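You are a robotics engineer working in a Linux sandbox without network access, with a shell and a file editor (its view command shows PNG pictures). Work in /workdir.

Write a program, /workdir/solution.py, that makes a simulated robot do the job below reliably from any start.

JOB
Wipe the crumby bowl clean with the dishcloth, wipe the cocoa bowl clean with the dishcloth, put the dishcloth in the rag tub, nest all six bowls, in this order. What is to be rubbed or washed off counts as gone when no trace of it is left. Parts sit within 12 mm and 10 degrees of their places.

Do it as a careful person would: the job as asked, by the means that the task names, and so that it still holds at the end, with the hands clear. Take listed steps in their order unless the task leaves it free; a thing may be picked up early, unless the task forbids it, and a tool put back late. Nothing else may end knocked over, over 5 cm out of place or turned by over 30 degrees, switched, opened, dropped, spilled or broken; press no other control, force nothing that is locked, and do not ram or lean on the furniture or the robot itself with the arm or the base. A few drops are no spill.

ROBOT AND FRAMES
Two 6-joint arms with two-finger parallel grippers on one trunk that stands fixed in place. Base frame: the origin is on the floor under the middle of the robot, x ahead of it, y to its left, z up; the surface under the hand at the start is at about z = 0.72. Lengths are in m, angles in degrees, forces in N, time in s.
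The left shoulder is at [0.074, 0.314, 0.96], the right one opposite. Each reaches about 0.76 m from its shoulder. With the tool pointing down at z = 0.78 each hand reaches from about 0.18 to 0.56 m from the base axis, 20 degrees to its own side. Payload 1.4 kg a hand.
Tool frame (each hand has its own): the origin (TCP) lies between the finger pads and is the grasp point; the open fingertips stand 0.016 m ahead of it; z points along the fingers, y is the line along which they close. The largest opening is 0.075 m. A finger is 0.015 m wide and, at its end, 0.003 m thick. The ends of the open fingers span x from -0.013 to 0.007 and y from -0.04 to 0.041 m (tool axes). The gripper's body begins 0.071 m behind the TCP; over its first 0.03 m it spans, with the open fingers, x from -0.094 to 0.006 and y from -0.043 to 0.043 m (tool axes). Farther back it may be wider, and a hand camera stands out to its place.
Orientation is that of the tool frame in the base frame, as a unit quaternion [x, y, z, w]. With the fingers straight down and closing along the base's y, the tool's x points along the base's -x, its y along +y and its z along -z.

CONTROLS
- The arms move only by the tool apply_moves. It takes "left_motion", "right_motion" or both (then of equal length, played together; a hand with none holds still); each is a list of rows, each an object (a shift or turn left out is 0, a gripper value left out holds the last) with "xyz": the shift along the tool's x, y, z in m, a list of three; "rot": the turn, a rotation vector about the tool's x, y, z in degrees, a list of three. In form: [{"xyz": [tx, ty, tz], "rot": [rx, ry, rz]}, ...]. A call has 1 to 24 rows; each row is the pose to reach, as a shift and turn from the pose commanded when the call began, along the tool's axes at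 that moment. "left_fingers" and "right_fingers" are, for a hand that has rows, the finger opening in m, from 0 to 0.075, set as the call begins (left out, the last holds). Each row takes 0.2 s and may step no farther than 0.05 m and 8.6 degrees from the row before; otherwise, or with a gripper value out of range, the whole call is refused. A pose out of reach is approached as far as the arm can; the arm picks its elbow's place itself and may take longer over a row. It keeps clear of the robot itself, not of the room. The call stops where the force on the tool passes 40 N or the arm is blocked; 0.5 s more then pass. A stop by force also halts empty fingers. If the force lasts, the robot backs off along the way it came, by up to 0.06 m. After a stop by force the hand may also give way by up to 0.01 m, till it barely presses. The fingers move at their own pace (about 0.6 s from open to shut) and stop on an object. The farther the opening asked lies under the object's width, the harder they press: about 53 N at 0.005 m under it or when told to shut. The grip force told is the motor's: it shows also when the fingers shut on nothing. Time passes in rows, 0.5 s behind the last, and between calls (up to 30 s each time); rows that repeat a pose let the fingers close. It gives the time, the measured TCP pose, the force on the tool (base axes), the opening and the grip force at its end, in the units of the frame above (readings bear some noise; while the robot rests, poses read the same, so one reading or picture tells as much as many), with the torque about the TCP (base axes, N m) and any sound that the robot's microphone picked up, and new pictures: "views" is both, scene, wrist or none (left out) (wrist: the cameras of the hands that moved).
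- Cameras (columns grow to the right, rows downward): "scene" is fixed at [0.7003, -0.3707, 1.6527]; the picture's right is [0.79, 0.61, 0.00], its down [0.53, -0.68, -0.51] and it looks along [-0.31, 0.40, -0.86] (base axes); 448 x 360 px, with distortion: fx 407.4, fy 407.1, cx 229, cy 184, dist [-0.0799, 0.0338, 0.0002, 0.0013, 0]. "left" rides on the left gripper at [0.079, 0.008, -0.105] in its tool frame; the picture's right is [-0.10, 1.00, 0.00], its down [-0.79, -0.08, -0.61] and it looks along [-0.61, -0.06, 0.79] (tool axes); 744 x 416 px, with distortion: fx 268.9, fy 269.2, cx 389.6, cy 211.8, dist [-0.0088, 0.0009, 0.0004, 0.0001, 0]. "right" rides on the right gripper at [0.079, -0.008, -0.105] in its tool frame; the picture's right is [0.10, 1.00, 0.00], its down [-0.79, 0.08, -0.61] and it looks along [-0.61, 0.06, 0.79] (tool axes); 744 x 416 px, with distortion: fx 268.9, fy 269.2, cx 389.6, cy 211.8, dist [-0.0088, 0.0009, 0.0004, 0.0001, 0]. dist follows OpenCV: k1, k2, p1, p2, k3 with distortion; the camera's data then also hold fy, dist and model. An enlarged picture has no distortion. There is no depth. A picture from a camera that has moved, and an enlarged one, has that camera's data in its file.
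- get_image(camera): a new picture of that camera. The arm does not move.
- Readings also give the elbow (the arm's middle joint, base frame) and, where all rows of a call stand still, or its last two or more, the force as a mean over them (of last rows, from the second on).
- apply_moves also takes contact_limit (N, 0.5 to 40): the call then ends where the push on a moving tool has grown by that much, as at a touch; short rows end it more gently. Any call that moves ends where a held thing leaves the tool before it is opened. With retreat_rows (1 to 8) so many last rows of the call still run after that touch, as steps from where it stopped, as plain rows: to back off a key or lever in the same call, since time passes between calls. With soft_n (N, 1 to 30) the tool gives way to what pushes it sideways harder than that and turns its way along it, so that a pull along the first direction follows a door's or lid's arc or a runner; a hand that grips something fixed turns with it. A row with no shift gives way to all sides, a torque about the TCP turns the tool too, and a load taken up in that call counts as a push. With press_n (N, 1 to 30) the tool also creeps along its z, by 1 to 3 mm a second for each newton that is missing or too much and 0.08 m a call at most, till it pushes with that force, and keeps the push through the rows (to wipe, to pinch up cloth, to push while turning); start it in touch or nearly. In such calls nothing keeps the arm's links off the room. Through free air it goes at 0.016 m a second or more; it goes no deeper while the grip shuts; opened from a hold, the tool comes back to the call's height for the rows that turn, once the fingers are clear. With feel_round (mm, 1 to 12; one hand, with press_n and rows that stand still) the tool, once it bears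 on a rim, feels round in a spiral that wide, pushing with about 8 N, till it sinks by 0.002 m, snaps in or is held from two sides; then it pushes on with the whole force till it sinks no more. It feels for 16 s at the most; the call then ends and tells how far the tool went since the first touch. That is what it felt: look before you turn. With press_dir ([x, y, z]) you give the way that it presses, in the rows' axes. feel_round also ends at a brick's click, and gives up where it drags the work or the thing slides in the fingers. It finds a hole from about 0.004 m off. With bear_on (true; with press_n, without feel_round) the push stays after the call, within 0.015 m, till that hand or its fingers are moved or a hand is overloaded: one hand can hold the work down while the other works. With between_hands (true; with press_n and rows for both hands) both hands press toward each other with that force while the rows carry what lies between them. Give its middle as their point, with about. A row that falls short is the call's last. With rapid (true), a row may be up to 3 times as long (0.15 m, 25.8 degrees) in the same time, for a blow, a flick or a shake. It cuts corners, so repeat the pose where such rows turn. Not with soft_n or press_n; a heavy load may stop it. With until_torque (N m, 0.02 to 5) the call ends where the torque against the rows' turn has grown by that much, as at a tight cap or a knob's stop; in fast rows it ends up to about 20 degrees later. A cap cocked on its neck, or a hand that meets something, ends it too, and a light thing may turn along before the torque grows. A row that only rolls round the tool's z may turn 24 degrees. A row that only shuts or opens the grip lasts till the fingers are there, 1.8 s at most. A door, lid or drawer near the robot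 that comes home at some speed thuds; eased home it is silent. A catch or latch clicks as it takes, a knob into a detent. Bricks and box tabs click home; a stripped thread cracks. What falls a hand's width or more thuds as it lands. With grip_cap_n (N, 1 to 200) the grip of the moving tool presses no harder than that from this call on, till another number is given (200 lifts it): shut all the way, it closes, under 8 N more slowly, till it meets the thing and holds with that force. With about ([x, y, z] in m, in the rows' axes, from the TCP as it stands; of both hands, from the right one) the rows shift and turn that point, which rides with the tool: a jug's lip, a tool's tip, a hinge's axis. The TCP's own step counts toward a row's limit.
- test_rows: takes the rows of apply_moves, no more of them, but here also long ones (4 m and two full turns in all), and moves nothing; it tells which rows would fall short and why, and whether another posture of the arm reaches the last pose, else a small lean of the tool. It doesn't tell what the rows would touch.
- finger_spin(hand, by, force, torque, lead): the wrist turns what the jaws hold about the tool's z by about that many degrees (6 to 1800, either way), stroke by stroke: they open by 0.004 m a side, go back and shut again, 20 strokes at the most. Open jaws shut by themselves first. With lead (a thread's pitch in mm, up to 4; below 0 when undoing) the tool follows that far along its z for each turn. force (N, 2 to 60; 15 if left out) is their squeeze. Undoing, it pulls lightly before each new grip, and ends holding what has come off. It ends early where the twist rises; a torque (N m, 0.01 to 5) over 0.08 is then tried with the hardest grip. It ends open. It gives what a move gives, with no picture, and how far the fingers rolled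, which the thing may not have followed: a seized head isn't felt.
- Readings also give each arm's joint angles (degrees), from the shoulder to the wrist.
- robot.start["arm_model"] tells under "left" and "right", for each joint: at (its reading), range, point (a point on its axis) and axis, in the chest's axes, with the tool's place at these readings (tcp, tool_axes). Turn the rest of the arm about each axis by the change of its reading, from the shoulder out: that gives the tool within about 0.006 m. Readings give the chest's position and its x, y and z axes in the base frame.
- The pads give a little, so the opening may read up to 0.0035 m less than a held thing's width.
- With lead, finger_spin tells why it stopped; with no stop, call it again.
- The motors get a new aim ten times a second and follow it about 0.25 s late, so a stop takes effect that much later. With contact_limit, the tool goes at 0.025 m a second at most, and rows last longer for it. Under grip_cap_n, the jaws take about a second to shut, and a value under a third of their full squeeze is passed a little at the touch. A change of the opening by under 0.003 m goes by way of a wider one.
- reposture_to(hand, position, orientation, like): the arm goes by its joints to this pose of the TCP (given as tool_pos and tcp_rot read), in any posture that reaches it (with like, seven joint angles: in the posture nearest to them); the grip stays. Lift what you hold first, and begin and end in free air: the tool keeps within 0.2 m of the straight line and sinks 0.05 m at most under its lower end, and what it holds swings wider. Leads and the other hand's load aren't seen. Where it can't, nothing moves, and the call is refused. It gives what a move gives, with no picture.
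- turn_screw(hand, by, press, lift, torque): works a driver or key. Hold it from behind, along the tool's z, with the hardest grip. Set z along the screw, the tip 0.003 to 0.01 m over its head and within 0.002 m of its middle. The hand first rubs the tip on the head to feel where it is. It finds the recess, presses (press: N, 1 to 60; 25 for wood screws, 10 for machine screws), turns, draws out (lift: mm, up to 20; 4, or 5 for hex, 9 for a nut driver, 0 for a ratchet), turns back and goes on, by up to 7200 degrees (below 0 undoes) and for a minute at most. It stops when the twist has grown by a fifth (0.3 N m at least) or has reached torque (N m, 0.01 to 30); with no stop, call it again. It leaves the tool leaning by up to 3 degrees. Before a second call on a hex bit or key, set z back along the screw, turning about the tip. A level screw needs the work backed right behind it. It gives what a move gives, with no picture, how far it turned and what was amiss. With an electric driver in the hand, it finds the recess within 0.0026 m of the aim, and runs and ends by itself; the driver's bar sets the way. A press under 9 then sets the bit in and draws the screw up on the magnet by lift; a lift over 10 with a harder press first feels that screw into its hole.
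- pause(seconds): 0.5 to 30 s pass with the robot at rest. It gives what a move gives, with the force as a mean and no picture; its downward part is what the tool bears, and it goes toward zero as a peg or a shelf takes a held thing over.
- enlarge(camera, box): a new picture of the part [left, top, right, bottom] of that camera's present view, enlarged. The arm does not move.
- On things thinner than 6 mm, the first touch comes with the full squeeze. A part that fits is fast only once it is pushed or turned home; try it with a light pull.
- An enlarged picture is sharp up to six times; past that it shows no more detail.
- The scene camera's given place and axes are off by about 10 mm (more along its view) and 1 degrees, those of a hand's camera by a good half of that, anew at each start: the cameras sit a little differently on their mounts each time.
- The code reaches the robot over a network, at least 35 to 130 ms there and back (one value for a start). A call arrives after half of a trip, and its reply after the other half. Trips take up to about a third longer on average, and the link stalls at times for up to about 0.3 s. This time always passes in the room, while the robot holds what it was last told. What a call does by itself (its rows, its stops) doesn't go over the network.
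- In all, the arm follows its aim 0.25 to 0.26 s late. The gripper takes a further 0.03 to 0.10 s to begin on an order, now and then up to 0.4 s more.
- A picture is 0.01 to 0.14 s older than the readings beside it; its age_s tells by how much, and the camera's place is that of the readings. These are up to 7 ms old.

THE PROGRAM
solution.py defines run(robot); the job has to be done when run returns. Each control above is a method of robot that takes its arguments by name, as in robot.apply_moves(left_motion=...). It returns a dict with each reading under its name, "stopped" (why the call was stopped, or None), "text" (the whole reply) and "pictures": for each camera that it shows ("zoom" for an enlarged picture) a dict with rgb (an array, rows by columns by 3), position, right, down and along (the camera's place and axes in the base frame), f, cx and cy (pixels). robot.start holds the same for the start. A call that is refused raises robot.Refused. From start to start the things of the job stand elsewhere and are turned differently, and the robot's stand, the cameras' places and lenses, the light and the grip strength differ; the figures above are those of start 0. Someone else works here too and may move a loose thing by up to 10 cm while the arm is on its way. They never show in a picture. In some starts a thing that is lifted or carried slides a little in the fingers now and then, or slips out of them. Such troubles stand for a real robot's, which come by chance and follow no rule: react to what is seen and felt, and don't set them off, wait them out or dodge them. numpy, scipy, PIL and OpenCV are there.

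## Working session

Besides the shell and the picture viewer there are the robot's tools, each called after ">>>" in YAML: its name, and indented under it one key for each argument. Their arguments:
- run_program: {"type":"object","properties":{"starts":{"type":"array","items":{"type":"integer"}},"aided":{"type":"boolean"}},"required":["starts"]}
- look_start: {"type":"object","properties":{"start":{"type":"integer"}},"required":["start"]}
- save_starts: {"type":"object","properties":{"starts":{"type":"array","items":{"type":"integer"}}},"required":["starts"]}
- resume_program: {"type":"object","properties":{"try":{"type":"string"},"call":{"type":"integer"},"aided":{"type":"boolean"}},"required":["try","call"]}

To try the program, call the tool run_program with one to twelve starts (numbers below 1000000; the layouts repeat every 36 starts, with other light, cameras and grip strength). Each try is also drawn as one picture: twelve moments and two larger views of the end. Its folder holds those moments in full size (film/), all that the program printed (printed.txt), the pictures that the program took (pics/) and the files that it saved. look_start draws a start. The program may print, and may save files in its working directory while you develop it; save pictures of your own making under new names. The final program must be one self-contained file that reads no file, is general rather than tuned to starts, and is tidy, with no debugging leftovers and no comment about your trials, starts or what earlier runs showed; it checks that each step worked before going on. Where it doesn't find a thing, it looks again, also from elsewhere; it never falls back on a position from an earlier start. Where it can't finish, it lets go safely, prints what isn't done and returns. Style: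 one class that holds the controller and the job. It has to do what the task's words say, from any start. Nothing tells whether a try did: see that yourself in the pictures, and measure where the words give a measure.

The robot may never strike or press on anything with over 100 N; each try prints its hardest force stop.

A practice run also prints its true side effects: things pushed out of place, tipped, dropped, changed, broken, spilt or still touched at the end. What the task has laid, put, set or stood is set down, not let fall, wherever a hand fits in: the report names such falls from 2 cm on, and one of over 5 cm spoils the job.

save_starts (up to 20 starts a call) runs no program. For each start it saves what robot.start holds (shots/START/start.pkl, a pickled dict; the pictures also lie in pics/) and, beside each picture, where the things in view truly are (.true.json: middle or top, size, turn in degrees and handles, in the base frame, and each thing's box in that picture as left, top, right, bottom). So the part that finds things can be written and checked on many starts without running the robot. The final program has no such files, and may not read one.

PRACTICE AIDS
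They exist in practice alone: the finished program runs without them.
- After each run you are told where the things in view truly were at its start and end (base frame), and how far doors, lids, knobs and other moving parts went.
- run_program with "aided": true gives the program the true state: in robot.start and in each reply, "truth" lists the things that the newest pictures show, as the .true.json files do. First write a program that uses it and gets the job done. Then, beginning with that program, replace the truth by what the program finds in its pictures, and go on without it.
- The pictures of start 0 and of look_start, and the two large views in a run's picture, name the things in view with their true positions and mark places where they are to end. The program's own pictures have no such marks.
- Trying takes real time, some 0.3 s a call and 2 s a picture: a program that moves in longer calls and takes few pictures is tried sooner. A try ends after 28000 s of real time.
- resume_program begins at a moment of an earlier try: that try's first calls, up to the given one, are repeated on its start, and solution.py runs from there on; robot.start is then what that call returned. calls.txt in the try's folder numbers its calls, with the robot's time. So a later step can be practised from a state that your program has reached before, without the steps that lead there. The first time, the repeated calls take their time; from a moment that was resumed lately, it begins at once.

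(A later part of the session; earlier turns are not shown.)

>>> run_program:
  starts: [152,156,157,161,162,163,164,165,166,167,168,169]
  aided: true

```text
start 152: the program ran to its end; ended at 388 s after 261 calls; force stops 0; side effects: none; picture: runs/025_start152/film.png
truly, at the start (base frame, m): dishcloth middle [0.415, -0.298, 0.725]; crumby bowl middle [0.563, 0.09, 0.75], turned -90.0 degrees; cocoa bowl middle [0.416, -0.116, 0.747], turned -90.0 degrees; rag tub top [0.705, -0.187, 0.724], turned -86.0 degrees; prep bowl middle [0.466, 0.294, 0.745], turned -94.0 degrees; prep bowl middle [0.794, 0.249, 0.743], turned 47.0 degrees; prep bowl middle [0.466, 0.464, 0.74], turned 18.0 degrees; prep bowl middle [0.391, 0.064, 0.738], turned -84.0 degrees; rag tub middle [0.705, -0.187, 0.758], turned -86.0 degrees
truly, at the end (base frame, m): dishcloth middle [0.712, -0.186, 0.737]; crumby bowl middle [0.483, 0.109, 0.75], turned -66.0 degrees; cocoa bowl middle [0.486, 0.108, 0.749], turned -73.0 degrees; rag tub top [0.705, -0.187, 0.724], turned -86.0 degrees; prep bowl middle [0.487, 0.108, 0.749], turned -105.0 degrees; prep bowl middle [0.484, 0.104, 0.749], turned 42.0 degrees; prep bowl middle [0.484, 0.104, 0.749], turned -14.0 degrees; prep bowl middle [0.488, 0.107, 0.749], turned -88.0 degrees
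truly, parts that move: pastry box lid flap turns from 90 (shut) to 0 (open) degrees: 0 at the start, 0 to 0 on the way, 0 at the end; pastry box left lid wing turns from 90 (shut) to 0 (open) degrees: 0 at the start, 0 to 0 on the way, 0 at the end; pastry box lid turns from 90 (shut) to 0 (open) degrees: 0 at the start, 0 to 0 on the way, 0 at the end; pastry box right lid wing turns from 90 (shut) to 0 (open) degrees: 0 at the start, 0 to 0 on the way, 0 at the end
All steps are done.

start 156: the program ran to its end; ended at 340 s after 231 calls; force stops 0; side effects: none; picture: runs/025_start156/film.png
truly, at the start (base frame, m): dishcloth middle [0.315, -0.298, 0.725]; crumby bowl middle [0.463, 0.09, 0.75], turned -90.0 degrees; cocoa bowl middle [0.324, -0.126, 0.747], turned -93.0 degrees; rag tub top [0.578, -0.209, 0.724], turned -112.0 degrees; prep bowl middle [0.392, 0.293, 0.745], turned -84.0 degrees; prep bowl middle [0.673, 0.264, 0.743], turned 13.0 degrees; prep bowl middle [0.383, 0.479, 0.74], turned 60.0 degrees; prep bowl middle [0.27, 0.068, 0.738], turned -103.0 degrees; rag tub middle [0.578, -0.209, 0.758], turned -112.0 degrees
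truly, at the end (base frame, m): dishcloth middle [0.578, -0.206, 0.735]; crumby bowl middle [0.494, 0.042, 0.75], turned -60.0 degrees; cocoa bowl middle [0.495, 0.043, 0.749], turned -137.0 degrees; rag tub top [0.578, -0.209, 0.724], turned -112.0 degrees; prep bowl middle [0.495, 0.04, 0.749], turned -78.0 degrees; prep bowl middle [0.491, 0.036, 0.749], turned 11.0 degrees; prep bowl middle [0.493, 0.039, 0.749], turned 56.0 degrees; prep bowl middle [0.493, 0.043, 0.749], turned -71.0 degrees; pastry box lid flap middle [0.42, -0.591, 0.721], turned to 0.0 degrees (shut 90.0, open 0.0); pastry box left lid wing middle [0.329, -0.684, 0.721], turned to 0.0 degrees (shut 90.0, open 0.0)
truly, parts that move: pastry box lid flap turns from 90 (shut) to 0 (open) degrees: 0 at the start, 0 to 0 on the way, 0 at the end; pastry box left lid wing turns from 90 (shut) to 0 (open) degrees: 0 at the start, 0 to 0 on the way, 0 at the end; pastry box lid turns from 90 (shut) to 0 (open) degrees: 0 at the start, 0 to 0 on the way, 0 at the end; pastry box right lid wing turns from 90 (shut) to 0 (open) degrees: 0 at the start, 0 to 0 on the way, 0 at the end
All steps are done.

start 157: the program ran to its end; ended at 396 s after 252 calls; force stops 0; side effects: none; picture: runs/025_start157/film.png
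truly, at the start (base frame, m): dishcloth middle [0.415, -0.398, 0.725]; crumby bowl middle [0.563, -0.01, 0.75], turned -90.0 degrees; cocoa bowl middle [0.429, -0.235, 0.747], turned -90.0 degrees; rag tub top [0.677, -0.32, 0.724], turned -65.0 degrees; prep bowl middle [0.42, 0.18, 0.745], turned -90.0 degrees; prep bowl middle [0.68, 0.344, 0.743], turned -82.0 degrees; prep bowl middle [0.453, 0.354, 0.74], turned 35.0 degrees; prep bowl middle [0.371, -0.051, 0.738], turned -94.0 degrees; rag tub middle [0.677, -0.32, 0.758], turned -65.0 degrees
truly, at the end (base frame, m): dishcloth middle [0.671, -0.317, 0.737]; crumby bowl middle [0.57, -0.013, 0.75], turned -81.0 degrees; cocoa bowl middle [0.574, -0.012, 0.749], turned -69.0 degrees; rag tub top [0.677, -0.32, 0.724], turned -65.0 degrees; prep bowl middle [0.568, -0.012, 0.749], turned -90.0 degrees; prep bowl middle [0.564, -0.013, 0.749], turned -95.0 degrees; prep bowl middle [0.567, -0.013, 0.749], turned -11.0 degrees; prep bowl middle [0.571, -0.014, 0.749], turned -114.0 degrees
truly, parts that move: pastry box left lid wing turns from 90 (shut) to 0 (open) degrees: 0 at the start, 0 to 0 on the way, 0 at the end; pastry box lid flap turns from 90 (shut) to 0 (open) degrees: 0 at the start, 0 to 0 on the way, 0 at the end; pastry box lid turns from 90 (shut) to 0 (open) degrees: 0 at the start, 0 to 0 on the way, 0 at the end; pastry box right lid wing turns from 90 (shut) to 0 (open) degrees: 0 at the start, 0 to 0 on the way, 0 at the end
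All steps are done.

start 161: the program ran to its end; ended at 342 s after 230 calls; force stops 0; side effects: none; picture: runs/025_start161/film.png
truly, at the start (base frame, m): dishcloth middle [0.265, -0.448, 0.725]; crumby bowl middle [0.413, -0.06, 0.75], turned -90.0 degrees; cocoa bowl middle [0.282, -0.26, 0.747], turned -90.0 degrees; rag tub top [0.493, -0.35, 0.724], turned -115.0 degrees; prep bowl middle [0.269, 0.149, 0.745], turned -93.0 degrees; prep bowl middle [0.549, 0.166, 0.743], turned -78.0 degrees; prep bowl middle [0.344, 0.335, 0.74], turned 71.0 degrees; prep bowl middle [0.23, -0.071, 0.738], turned -113.0 degrees; rag tub middle [0.493, -0.35, 0.758], turned -115.0 degrees; empty tray trolley middle [0.45, 0.77, 0.937], turned 0.0 degrees
truly, at the end (base frame, m): dishcloth middle [0.492, -0.351, 0.738]; crumby bowl middle [0.454, -0.047, 0.75], turned -89.0 degrees; cocoa bowl middle [0.455, -0.04, 0.749], turned -89.0 degrees; rag tub top [0.493, -0.35, 0.724], turned -115.0 degrees; prep bowl middle [0.454, -0.043, 0.749], turned -59.0 degrees; prep bowl middle [0.454, -0.046, 0.749], turned -78.0 degrees; prep bowl middle [0.455, -0.049, 0.749], turned 22.0 degrees; prep bowl middle [0.452, -0.048, 0.749], turned -143.0 degrees; rag tub middle [0.493, -0.35, 0.758], turned -115.0 degrees
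truly, parts that move: pastry box lid flap turns from 90 (shut) to 0 (open) degrees: 0 at the start, 0 to 0 on the way, 0 at the end; pastry box left lid wing turns from 90 (shut) to 0 (open) degrees: 0 at the start, 0 to 0 on the way, 0 at the end; pastry box lid turns from 90 (shut) to 0 (open) degrees: 0 at the start, 0 to 0 on the way, 0 at the end; pastry box right lid wing turns from 90 (shut) to 0 (open) degrees: 0 at the start, 0 to 0 on the way, 0 at the end
All steps are done.

start 162: the program ran to its end; ended at 338 s after 216 calls; force stops 0; side effects: none; picture: runs/025_start162/film.png
truly, at the start (base frame, m): dishcloth middle [0.365, -0.348, 0.725]; crumby bowl middle [0.513, 0.04, 0.75], turned -90.0 degrees; cocoa bowl middle [0.376, -0.181, 0.747], turned -92.0 degrees; rag tub top [0.633, -0.264, 0.724], turned -51.0 degrees; prep bowl middle [0.368, 0.252, 0.745], turned -88.0 degrees; prep bowl middle [0.74, 0.214, 0.743], turned 147.0 degrees; prep bowl middle [0.559, 0.406, 0.74], turned -162.0 degrees; prep bowl middle [0.322, 0.025, 0.738], turned -104.0 degrees; rag tub middle [0.633, -0.264, 0.758], turned -51.0 degrees
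truly, at the end (base frame, m): dishcloth middle [0.631, -0.26, 0.735]; crumby bowl middle [0.518, 0.022, 0.75], turned -48.0 degrees; cocoa bowl middle [0.518, 0.024, 0.749], turned -98.0 degrees; rag tub top [0.633, -0.264, 0.724], turned -51.0 degrees; prep bowl middle [0.516, 0.023, 0.749], turned -104.0 degrees; prep bowl middle [0.518, 0.024, 0.749], turned 118.0 degrees; prep bowl middle [0.522, 0.025, 0.749], turned -173.0 degrees; prep bowl middle [0.518, 0.021, 0.749], turned -103.0 degrees
truly, parts that move: pastry box lid flap turns from 90 (shut) to 0 (open) degrees: 0 at the start, 0 to 0 on the way, 0 at the end; pastry box left lid wing turns from 90 (shut) to 0 (open) degrees: 0 at the start, 0 to 0 on the way, 0 at the end; pastry box lid turns from 90 (shut) to 0 (open) degrees: 0 at the start, 0 to 0 on the way, 0 at the end; pastry box right lid wing turns from 90 (shut) to 0 (open) degrees: 0 at the start, 0 to 0 on the way, 0 at the end
All steps are done.

start 163: the program ran to its end; ended at 363 s after 235 calls; force stops 0; side effects: none; picture: runs/025_start163/film.png
truly, at the start (base frame, m): dishcloth middle [0.315, -0.398, 0.725]; crumby bowl middle [0.463, -0.01, 0.75], turned -90.0 degrees; cocoa bowl middle [0.332, -0.21, 0.747], turned -90.0 degrees; rag tub top [0.588, -0.331, 0.724], turned -128.0 degrees; prep bowl middle [0.306, 0.199, 0.745], turned -91.0 degrees; prep bowl middle [0.574, 0.288, 0.743], turned 162.0 degrees; prep bowl middle [0.307, 0.371, 0.74], turned -10.0 degrees; prep bowl middle [0.289, -0.031, 0.738], turned -80.0 degrees; rag tub middle [0.588, -0.331, 0.758], turned -128.0 degrees
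truly, at the end (base frame, m): dishcloth middle [0.592, -0.33, 0.735]; crumby bowl middle [0.479, 0.004, 0.75], turned -89.0 degrees; cocoa bowl middle [0.482, 0.004, 0.749], turned -90.0 degrees; rag tub top [0.588, -0.331, 0.724], turned -128.0 degrees; prep bowl middle [0.484, 0.005, 0.749], turned -94.0 degrees; prep bowl middle [0.482, 0.002, 0.749], turned 144.0 degrees; prep bowl middle [0.483, -0.002, 0.749], turned -90.0 degrees; prep bowl middle [0.48, 0.002, 0.749], turned -99.0 degrees; rag tub middle [0.588, -0.331, 0.758], turned -128.0 degrees
truly, parts that move: pastry box lid flap turns from 90 (shut) to 0 (open) degrees: 0 at the start, 0 to 0 on the way, 0 at the end; pastry box left lid wing turns from 90 (shut) to 0 (open) degrees: 0 at the start, 0 to 0 on the way, 0 at the end; pastry box lid turns from 90 (shut) to 0 (open) degrees: 0 at the start, 0 to 0 on the way, 0 at the end; pastry box right lid wing turns from 90 (shut) to 0 (open) degrees: 0 at the start, 0 to 0 on the way, 0 at the end
All steps are done.

start 164: the program ran to its end; ended at 359 s after 235 calls; force stops 0; side effects: none; picture: runs/025_start164/film.png
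truly, at the start (base frame, m): dishcloth middle [0.315, -0.398, 0.725]; crumby bowl middle [0.463, -0.01, 0.75], turned -90.0 degrees; cocoa bowl middle [0.319, -0.231, 0.747], turned -92.0 degrees; rag tub top [0.554, -0.258, 0.724], turned -124.0 degrees; prep bowl middle [0.317, 0.185, 0.745], turned -93.0 degrees; prep bowl middle [0.683, 0.168, 0.743], turned 120.0 degrees; prep bowl middle [0.431, 0.372, 0.74], turned -28.0 degrees; prep bowl middle [0.259, -0.049, 0.738], turned -84.0 degrees; rag tub middle [0.554, -0.258, 0.758], turned -124.0 degrees; empty tray trolley middle [0.5, 0.82, 0.937], turned 0.0 degrees
truly, at the end (base frame, m): dishcloth middle [0.561, -0.255, 0.736]; crumby bowl middle [0.471, -0.031, 0.75], turned -87.0 degrees; cocoa bowl middle [0.475, -0.026, 0.749], turned -132.0 degrees; rag tub top [0.554, -0.258, 0.724], turned -124.0 degrees; prep bowl middle [0.471, -0.027, 0.749], turned -89.0 degrees; prep bowl middle [0.468, -0.03, 0.749], turned 113.0 degrees; prep bowl middle [0.47, -0.033, 0.749], turned -55.0 degrees; prep bowl middle [0.47, -0.029, 0.749], turned -105.0 degrees; rag tub middle [0.554, -0.258, 0.758], turned -124.0 degrees
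truly, parts that move: pastry box lid flap turns from 90 (shut) to 0 (open) degrees: 0 at the start, 0 to 0 on the way, 0 at the end; pastry box left lid wing turns from 90 (shut) to 0 (open) degrees: 0 at the start, 0 to 0 on the way, 0 at the end; pastry box lid turns from 90 (shut) to 0 (open) degrees: 0 at the start, 0 to 0 on the way, 0 at the end; pastry box right lid wing turns from 90 (shut) to 0 (open) degrees: 0 at the start, 0 to 0 on the way, 0 at the end
All steps are done.

start 165: the program ran to its end; ended at 267 s after 186 calls; force stops 0; side effects: none; picture: runs/025_start165/film.png
truly, at the start (base frame, m): dishcloth middle [0.315, -0.298, 0.725]; crumby bowl middle [0.463, 0.09, 0.75], turned -90.0 degrees; cocoa bowl middle [0.332, -0.11, 0.747], turned -90.0 degrees; rag tub top [0.527, -0.222, 0.724], turned -80.0 degrees; prep bowl middle [0.363, 0.304, 0.745], turned -85.0 degrees; prep bowl middle [0.553, 0.302, 0.743], turned 2.0 degrees; prep bowl middle [0.364, 0.472, 0.74], turned 83.0 degrees; prep bowl middle [0.275, 0.133, 0.738], turned -113.0 degrees; rag tub middle [0.527, -0.222, 0.758], turned -80.0 degrees
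truly, at the end (base frame, m): dishcloth middle [0.526, -0.222, 0.737]; crumby bowl middle [0.482, 0.076, 0.75], turned -68.0 degrees; cocoa bowl middle [0.484, 0.077, 0.749], turned -105.0 degrees; rag tub top [0.527, -0.222, 0.724], turned -80.0 degrees; prep bowl middle [0.481, 0.076, 0.749], turned -98.0 degrees; prep bowl middle [0.484, 0.075, 0.749], turned -2.0 degrees; prep bowl middle [0.486, 0.076, 0.749], turned 61.0 degrees; prep bowl middle [0.485, 0.072, 0.749], turned -98.0 degrees; pastry box lid flap middle [0.42, -0.591, 0.721], turned to 0.0 degrees (shut 90.0, open 0.0); rag tub middle [0.527, -0.222, 0.758], turned -80.0 degrees; pastry box left lid wing middle [0.329, -0.684, 0.721], turned to 0.0 degrees (shut 90.0, open 0.0)
truly, parts that move: pastry box lid flap turns from 90 (shut) to 0 (open) degrees: 0 at the start, 0 to 0 on the way, 0 at the end; pastry box left lid wing turns from 90 (shut) to 0 (open) degrees: 0 at the start, 0 to 0 on the way, 0 at the end; pastry box lid turns from 90 (shut) to 0 (open) degrees: 0 at the start, 0 to 0 on the way, 0 at the end; pastry box right lid wing turns from 90 (shut) to 0 (open) degrees: 0 at the start, 0 to 0 on the way, 0 at the end
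All steps are done.

start 166: the program ran to its end; ended at 291 s after 199 calls; force stops 0; side effects: none; picture: runs/025_start166/film.png
truly, at the start (base frame, m): dishcloth middle [0.315, -0.448, 0.725]; crumby bowl middle [0.463, -0.06, 0.75], turned -90.0 degrees; cocoa bowl middle [0.312, -0.273, 0.747], turned -93.0 degrees; rag tub top [0.537, -0.352, 0.724], turned -59.0 degrees; prep bowl middle [0.308, 0.143, 0.745], turned -84.0 degrees; prep bowl middle [0.519, 0.268, 0.743], turned -43.0 degrees; prep bowl middle [0.341, 0.31, 0.74], turned -83.0 degrees; prep bowl middle [0.283, -0.038, 0.738], turned -71.0 degrees; rag tub middle [0.537, -0.352, 0.758], turned -59.0 degrees; empty tray trolley middle [0.5, 0.77, 0.937], turned 0.0 degrees
truly, at the end (base frame, m): dishcloth middle [0.535, -0.35, 0.735]; crumby bowl middle [0.487, -0.061, 0.75], turned -93.0 degrees; cocoa bowl middle [0.49, -0.06, 0.749], turned -93.0 degrees; rag tub top [0.537, -0.352, 0.724], turned -59.0 degrees; prep bowl middle [0.487, -0.062, 0.749], turned -89.0 degrees; prep bowl middle [0.485, -0.064, 0.749], turned -81.0 degrees; prep bowl middle [0.488, -0.06, 0.749], turned -145.0 degrees; prep bowl middle [0.487, -0.065, 0.749], turned -34.0 degrees; rag tub middle [0.537, -0.352, 0.758], turned -59.0 degrees
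truly, parts that move: pastry box lid flap turns from 90 (shut) to 0 (open) degrees: 0 at the start, 0 to 0 on the way, 0 at the end; pastry box left lid wing turns from 90 (shut) to 0 (open) degrees: 0 at the start, 0 to 0 on the way, 0 at the end; pastry box lid turns from 90 (shut) to 0 (open) degrees: 0 at the start, 0 to 0 on the way, 0 at the end; pastry box right lid wing turns from 90 (shut) to 0 (open) degrees: 0 at the start, 0 to 0 on the way, 0 at the end
All steps are done.

start 167: the program ran to its end; ended at 273 s after 190 calls; force stops 0; side effects: none; picture: runs/025_start167/film.png
truly, at the start (base frame, m): dishcloth middle [0.265, -0.298, 0.725]; crumby bowl middle [0.413, 0.09, 0.75], turned -90.0 degrees; cocoa bowl middle [0.282, -0.11, 0.747], turned -90.0 degrees; rag tub top [0.522, -0.224, 0.724], turned -105.0 degrees; prep bowl middle [0.255, 0.286, 0.745], turned -94.0 degrees; prep bowl middle [0.535, 0.41, 0.743], turned 154.0 degrees; prep bowl middle [0.265, 0.464, 0.74], turned 103.0 degrees; prep bowl middle [0.221, 0.111, 0.738], turned -112.0 degrees; rag tub middle [0.522, -0.224, 0.758], turned -105.0 degrees
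truly, at the end (base frame, m): dishcloth middle [0.514, -0.222, 0.737]; crumby bowl middle [0.412, 0.086, 0.75], turned -91.0 degrees; cocoa bowl middle [0.413, 0.09, 0.749], turned -90.0 degrees; rag tub top [0.522, -0.224, 0.724], turned -105.0 degrees; prep bowl middle [0.412, 0.086, 0.749], turned -56.0 degrees; prep bowl middle [0.416, 0.086, 0.749], turned 149.0 degrees; prep bowl middle [0.418, 0.089, 0.749], turned 47.0 degrees; prep bowl middle [0.417, 0.085, 0.749], turned 26.0 degrees; pastry box lid flap middle [0.37, -0.591, 0.721], turned to 0.0 degrees (shut 90.0, open 0.0); rag tub middle [0.522, -0.224, 0.758], turned -105.0 degrees; pastry box left lid wing middle [0.279, -0.684, 0.721], turned to 0.0 degrees (shut 90.0, open 0.0)
truly, parts that move: pastry box lid flap turns from 90 (shut) to 0 (open) degrees: 0 at the start, 0 to 0 on the way, 0 at the end; pastry box left lid wing turns from 90 (shut) to 0 (open) degrees: 0 at the start, 0 to 0 on the way, 0 at the end; pastry box lid turns from 90 (shut) to 0 (open) degrees: 0 at the start, 0 to 0 on the way, 0 at the end; pastry box right lid wing turns from 90 (shut) to 0 (open) degrees: 0 at the start, 0 to 0 on the way, 0 at the end
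All steps are done.

start 168: the program ran to its end; ended at 392 s after 261 calls; force stops 0; side effects: none; picture: runs/025_start168/film.png
truly, at the start (base frame, m): dishcloth middle [0.415, -0.248, 0.725]; crumby bowl middle [0.563, 0.14, 0.75], turned -90.0 degrees; cocoa bowl middle [0.42, -0.069, 0.747], turned -87.0 degrees; prep bowl middle [0.427, 0.365, 0.745], turned -90.0 degrees; prep bowl middle [0.661, 0.399, 0.743], turned 27.0 degrees; prep bowl middle [0.433, 0.538, 0.74], turned 96.0 degrees; prep bowl middle [0.381, 0.201, 0.738], turned -110.0 degrees; rag tub middle [0.624, -0.142, 0.758], turned -78.0 degrees
truly, at the end (base frame, m): dishcloth middle [0.628, -0.141, 0.737]; crumby bowl middle [0.452, 0.137, 0.75], turned -59.0 degrees; cocoa bowl middle [0.452, 0.141, 0.749], turned -84.0 degrees; prep bowl middle [0.451, 0.136, 0.749], turned -87.0 degrees; prep bowl middle [0.45, 0.134, 0.749], turned 21.0 degrees; prep bowl middle [0.455, 0.134, 0.749], turned 62.0 degrees; prep bowl middle [0.455, 0.132, 0.749], turned -68.0 degrees; pastry box left lid wing middle [0.429, -0.634, 0.721], turned to 0.0 degrees (shut 90.0, open 0.0); pastry box lid flap middle [0.52, -0.541, 0.721], turned to 0.0 degrees (shut 90.0, open 0.0)
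truly, parts that move: pastry box lid flap turns from 90 (shut) to 0 (open) degrees: 0 at the start, 0 to 0 on the way, 0 at the end; pastry box left lid wing turns from 90 (shut) to 0 (open) degrees: 0 at the start, 0 to 0 on the way, 0 at the end; pastry box lid turns from 90 (shut) to 0 (open) degrees: 0 at the start, 0 to 0 on the way, 0 at the end; pastry box right lid wing turns from 90 (shut) to 0 (open) degrees: 0 at the start, 0 to 0 on the way, 0 at the end
All steps are done.

start 169: the program ran to its end; ended at 309 s after 201 calls; force stops 0; side effects: none; picture: runs/025_start169/film.png
truly, at the start (base frame, m): dishcloth middle [0.365, -0.398, 0.725]; crumby bowl middle [0.513, -0.01, 0.75], turned -90.0 degrees; cocoa bowl middle [0.382, -0.21, 0.747], turned -90.0 degrees; rag tub top [0.688, -0.268, 0.724], turned -124.0 degrees; prep bowl middle [0.374, 0.197, 0.745], turned -99.0 degrees; prep bowl middle [0.605, 0.248, 0.743], turned 111.0 degrees; prep bowl middle [0.35, 0.383, 0.74], turned 144.0 degrees; prep bowl middle [0.307, -0.05, 0.738], turned -93.0 degrees; rag tub middle [0.688, -0.268, 0.758], turned -124.0 degrees
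truly, at the end (base frame, m): dishcloth middle [0.692, -0.268, 0.737]; crumby bowl middle [0.512, -0.01, 0.75], turned -90.0 degrees; cocoa bowl middle [0.513, -0.006, 0.749], turned -91.0 degrees; rag tub top [0.688, -0.268, 0.724], turned -124.0 degrees; prep bowl middle [0.514, -0.008, 0.749], turned -118.0 degrees; prep bowl middle [0.514, -0.012, 0.749], turned 88.0 degrees; prep bowl middle [0.514, -0.013, 0.749], turned 101.0 degrees; prep bowl middle [0.513, -0.008, 0.749], turned -103.0 degrees
truly, parts that move: pastry box lid flap turns from 90 (shut) to 0 (open) degrees: 0 at the start, 0 to 0 on the way, 0 at the end; pastry box left lid wing turns from 90 (shut) to 0 (open) degrees: 0 at the start, 0 to 0 on the way, 0 at the end; pastry box lid turns from 90 (shut) to 0 (open) degrees: 0 at the start, 0 to 0 on the way, 0 at the end; pastry box right lid wing turns from 90 (shut) to 0 (open) degrees: 0 at the start, 0 to 0 on the way, 0 at the end
All steps are done.
```

```bash
cd /workdir && ls && cat dev/build.sh && wc -l src/*.py
```

```text
__pycache__
dev
pics
runs
shots
solution.py
src
src_v1
src_v2
src_v3
src_v4
src_v5
src_v6
src_v7
src_v8
src_v9
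start0
#!/bin/bash
# build.sh            clean solution ; build.sh dev [experiment.py]  with logging footer
cd /workdir; cat src/1_geo.py src/2_vis.py src/3_job.py > ${OUT:-solution.py}
if [ "$1" = dev ]; then
 { echo; echo "_EXPERIMENT = None; _SPY = False"; echo "_TRACED = [n for n in 'survey calibrate sight sight_nest sight_held move press pick_cloth wipe_stance rub traces_in cloth_in_tub plan_grip pick_bowl carry seat set_down transfer sits_in_nest put_aside search relocate bring_within_reach seat_pose let_go secure stand sight_cloth wipe stow_cloth look_round read_nest nudge make_room'.split() if hasattr(BowlJob, n)]"
 [ -n "$2" ] && cat $2; cat dev/foot.py; } >> ${OUT:-solution.py}
fi
python -m py_compile ${OUT:-solution.py}
  195 src/1_geo.py
  340 src/2_vis.py
 1105 src/3_job.py
 1640 total
```

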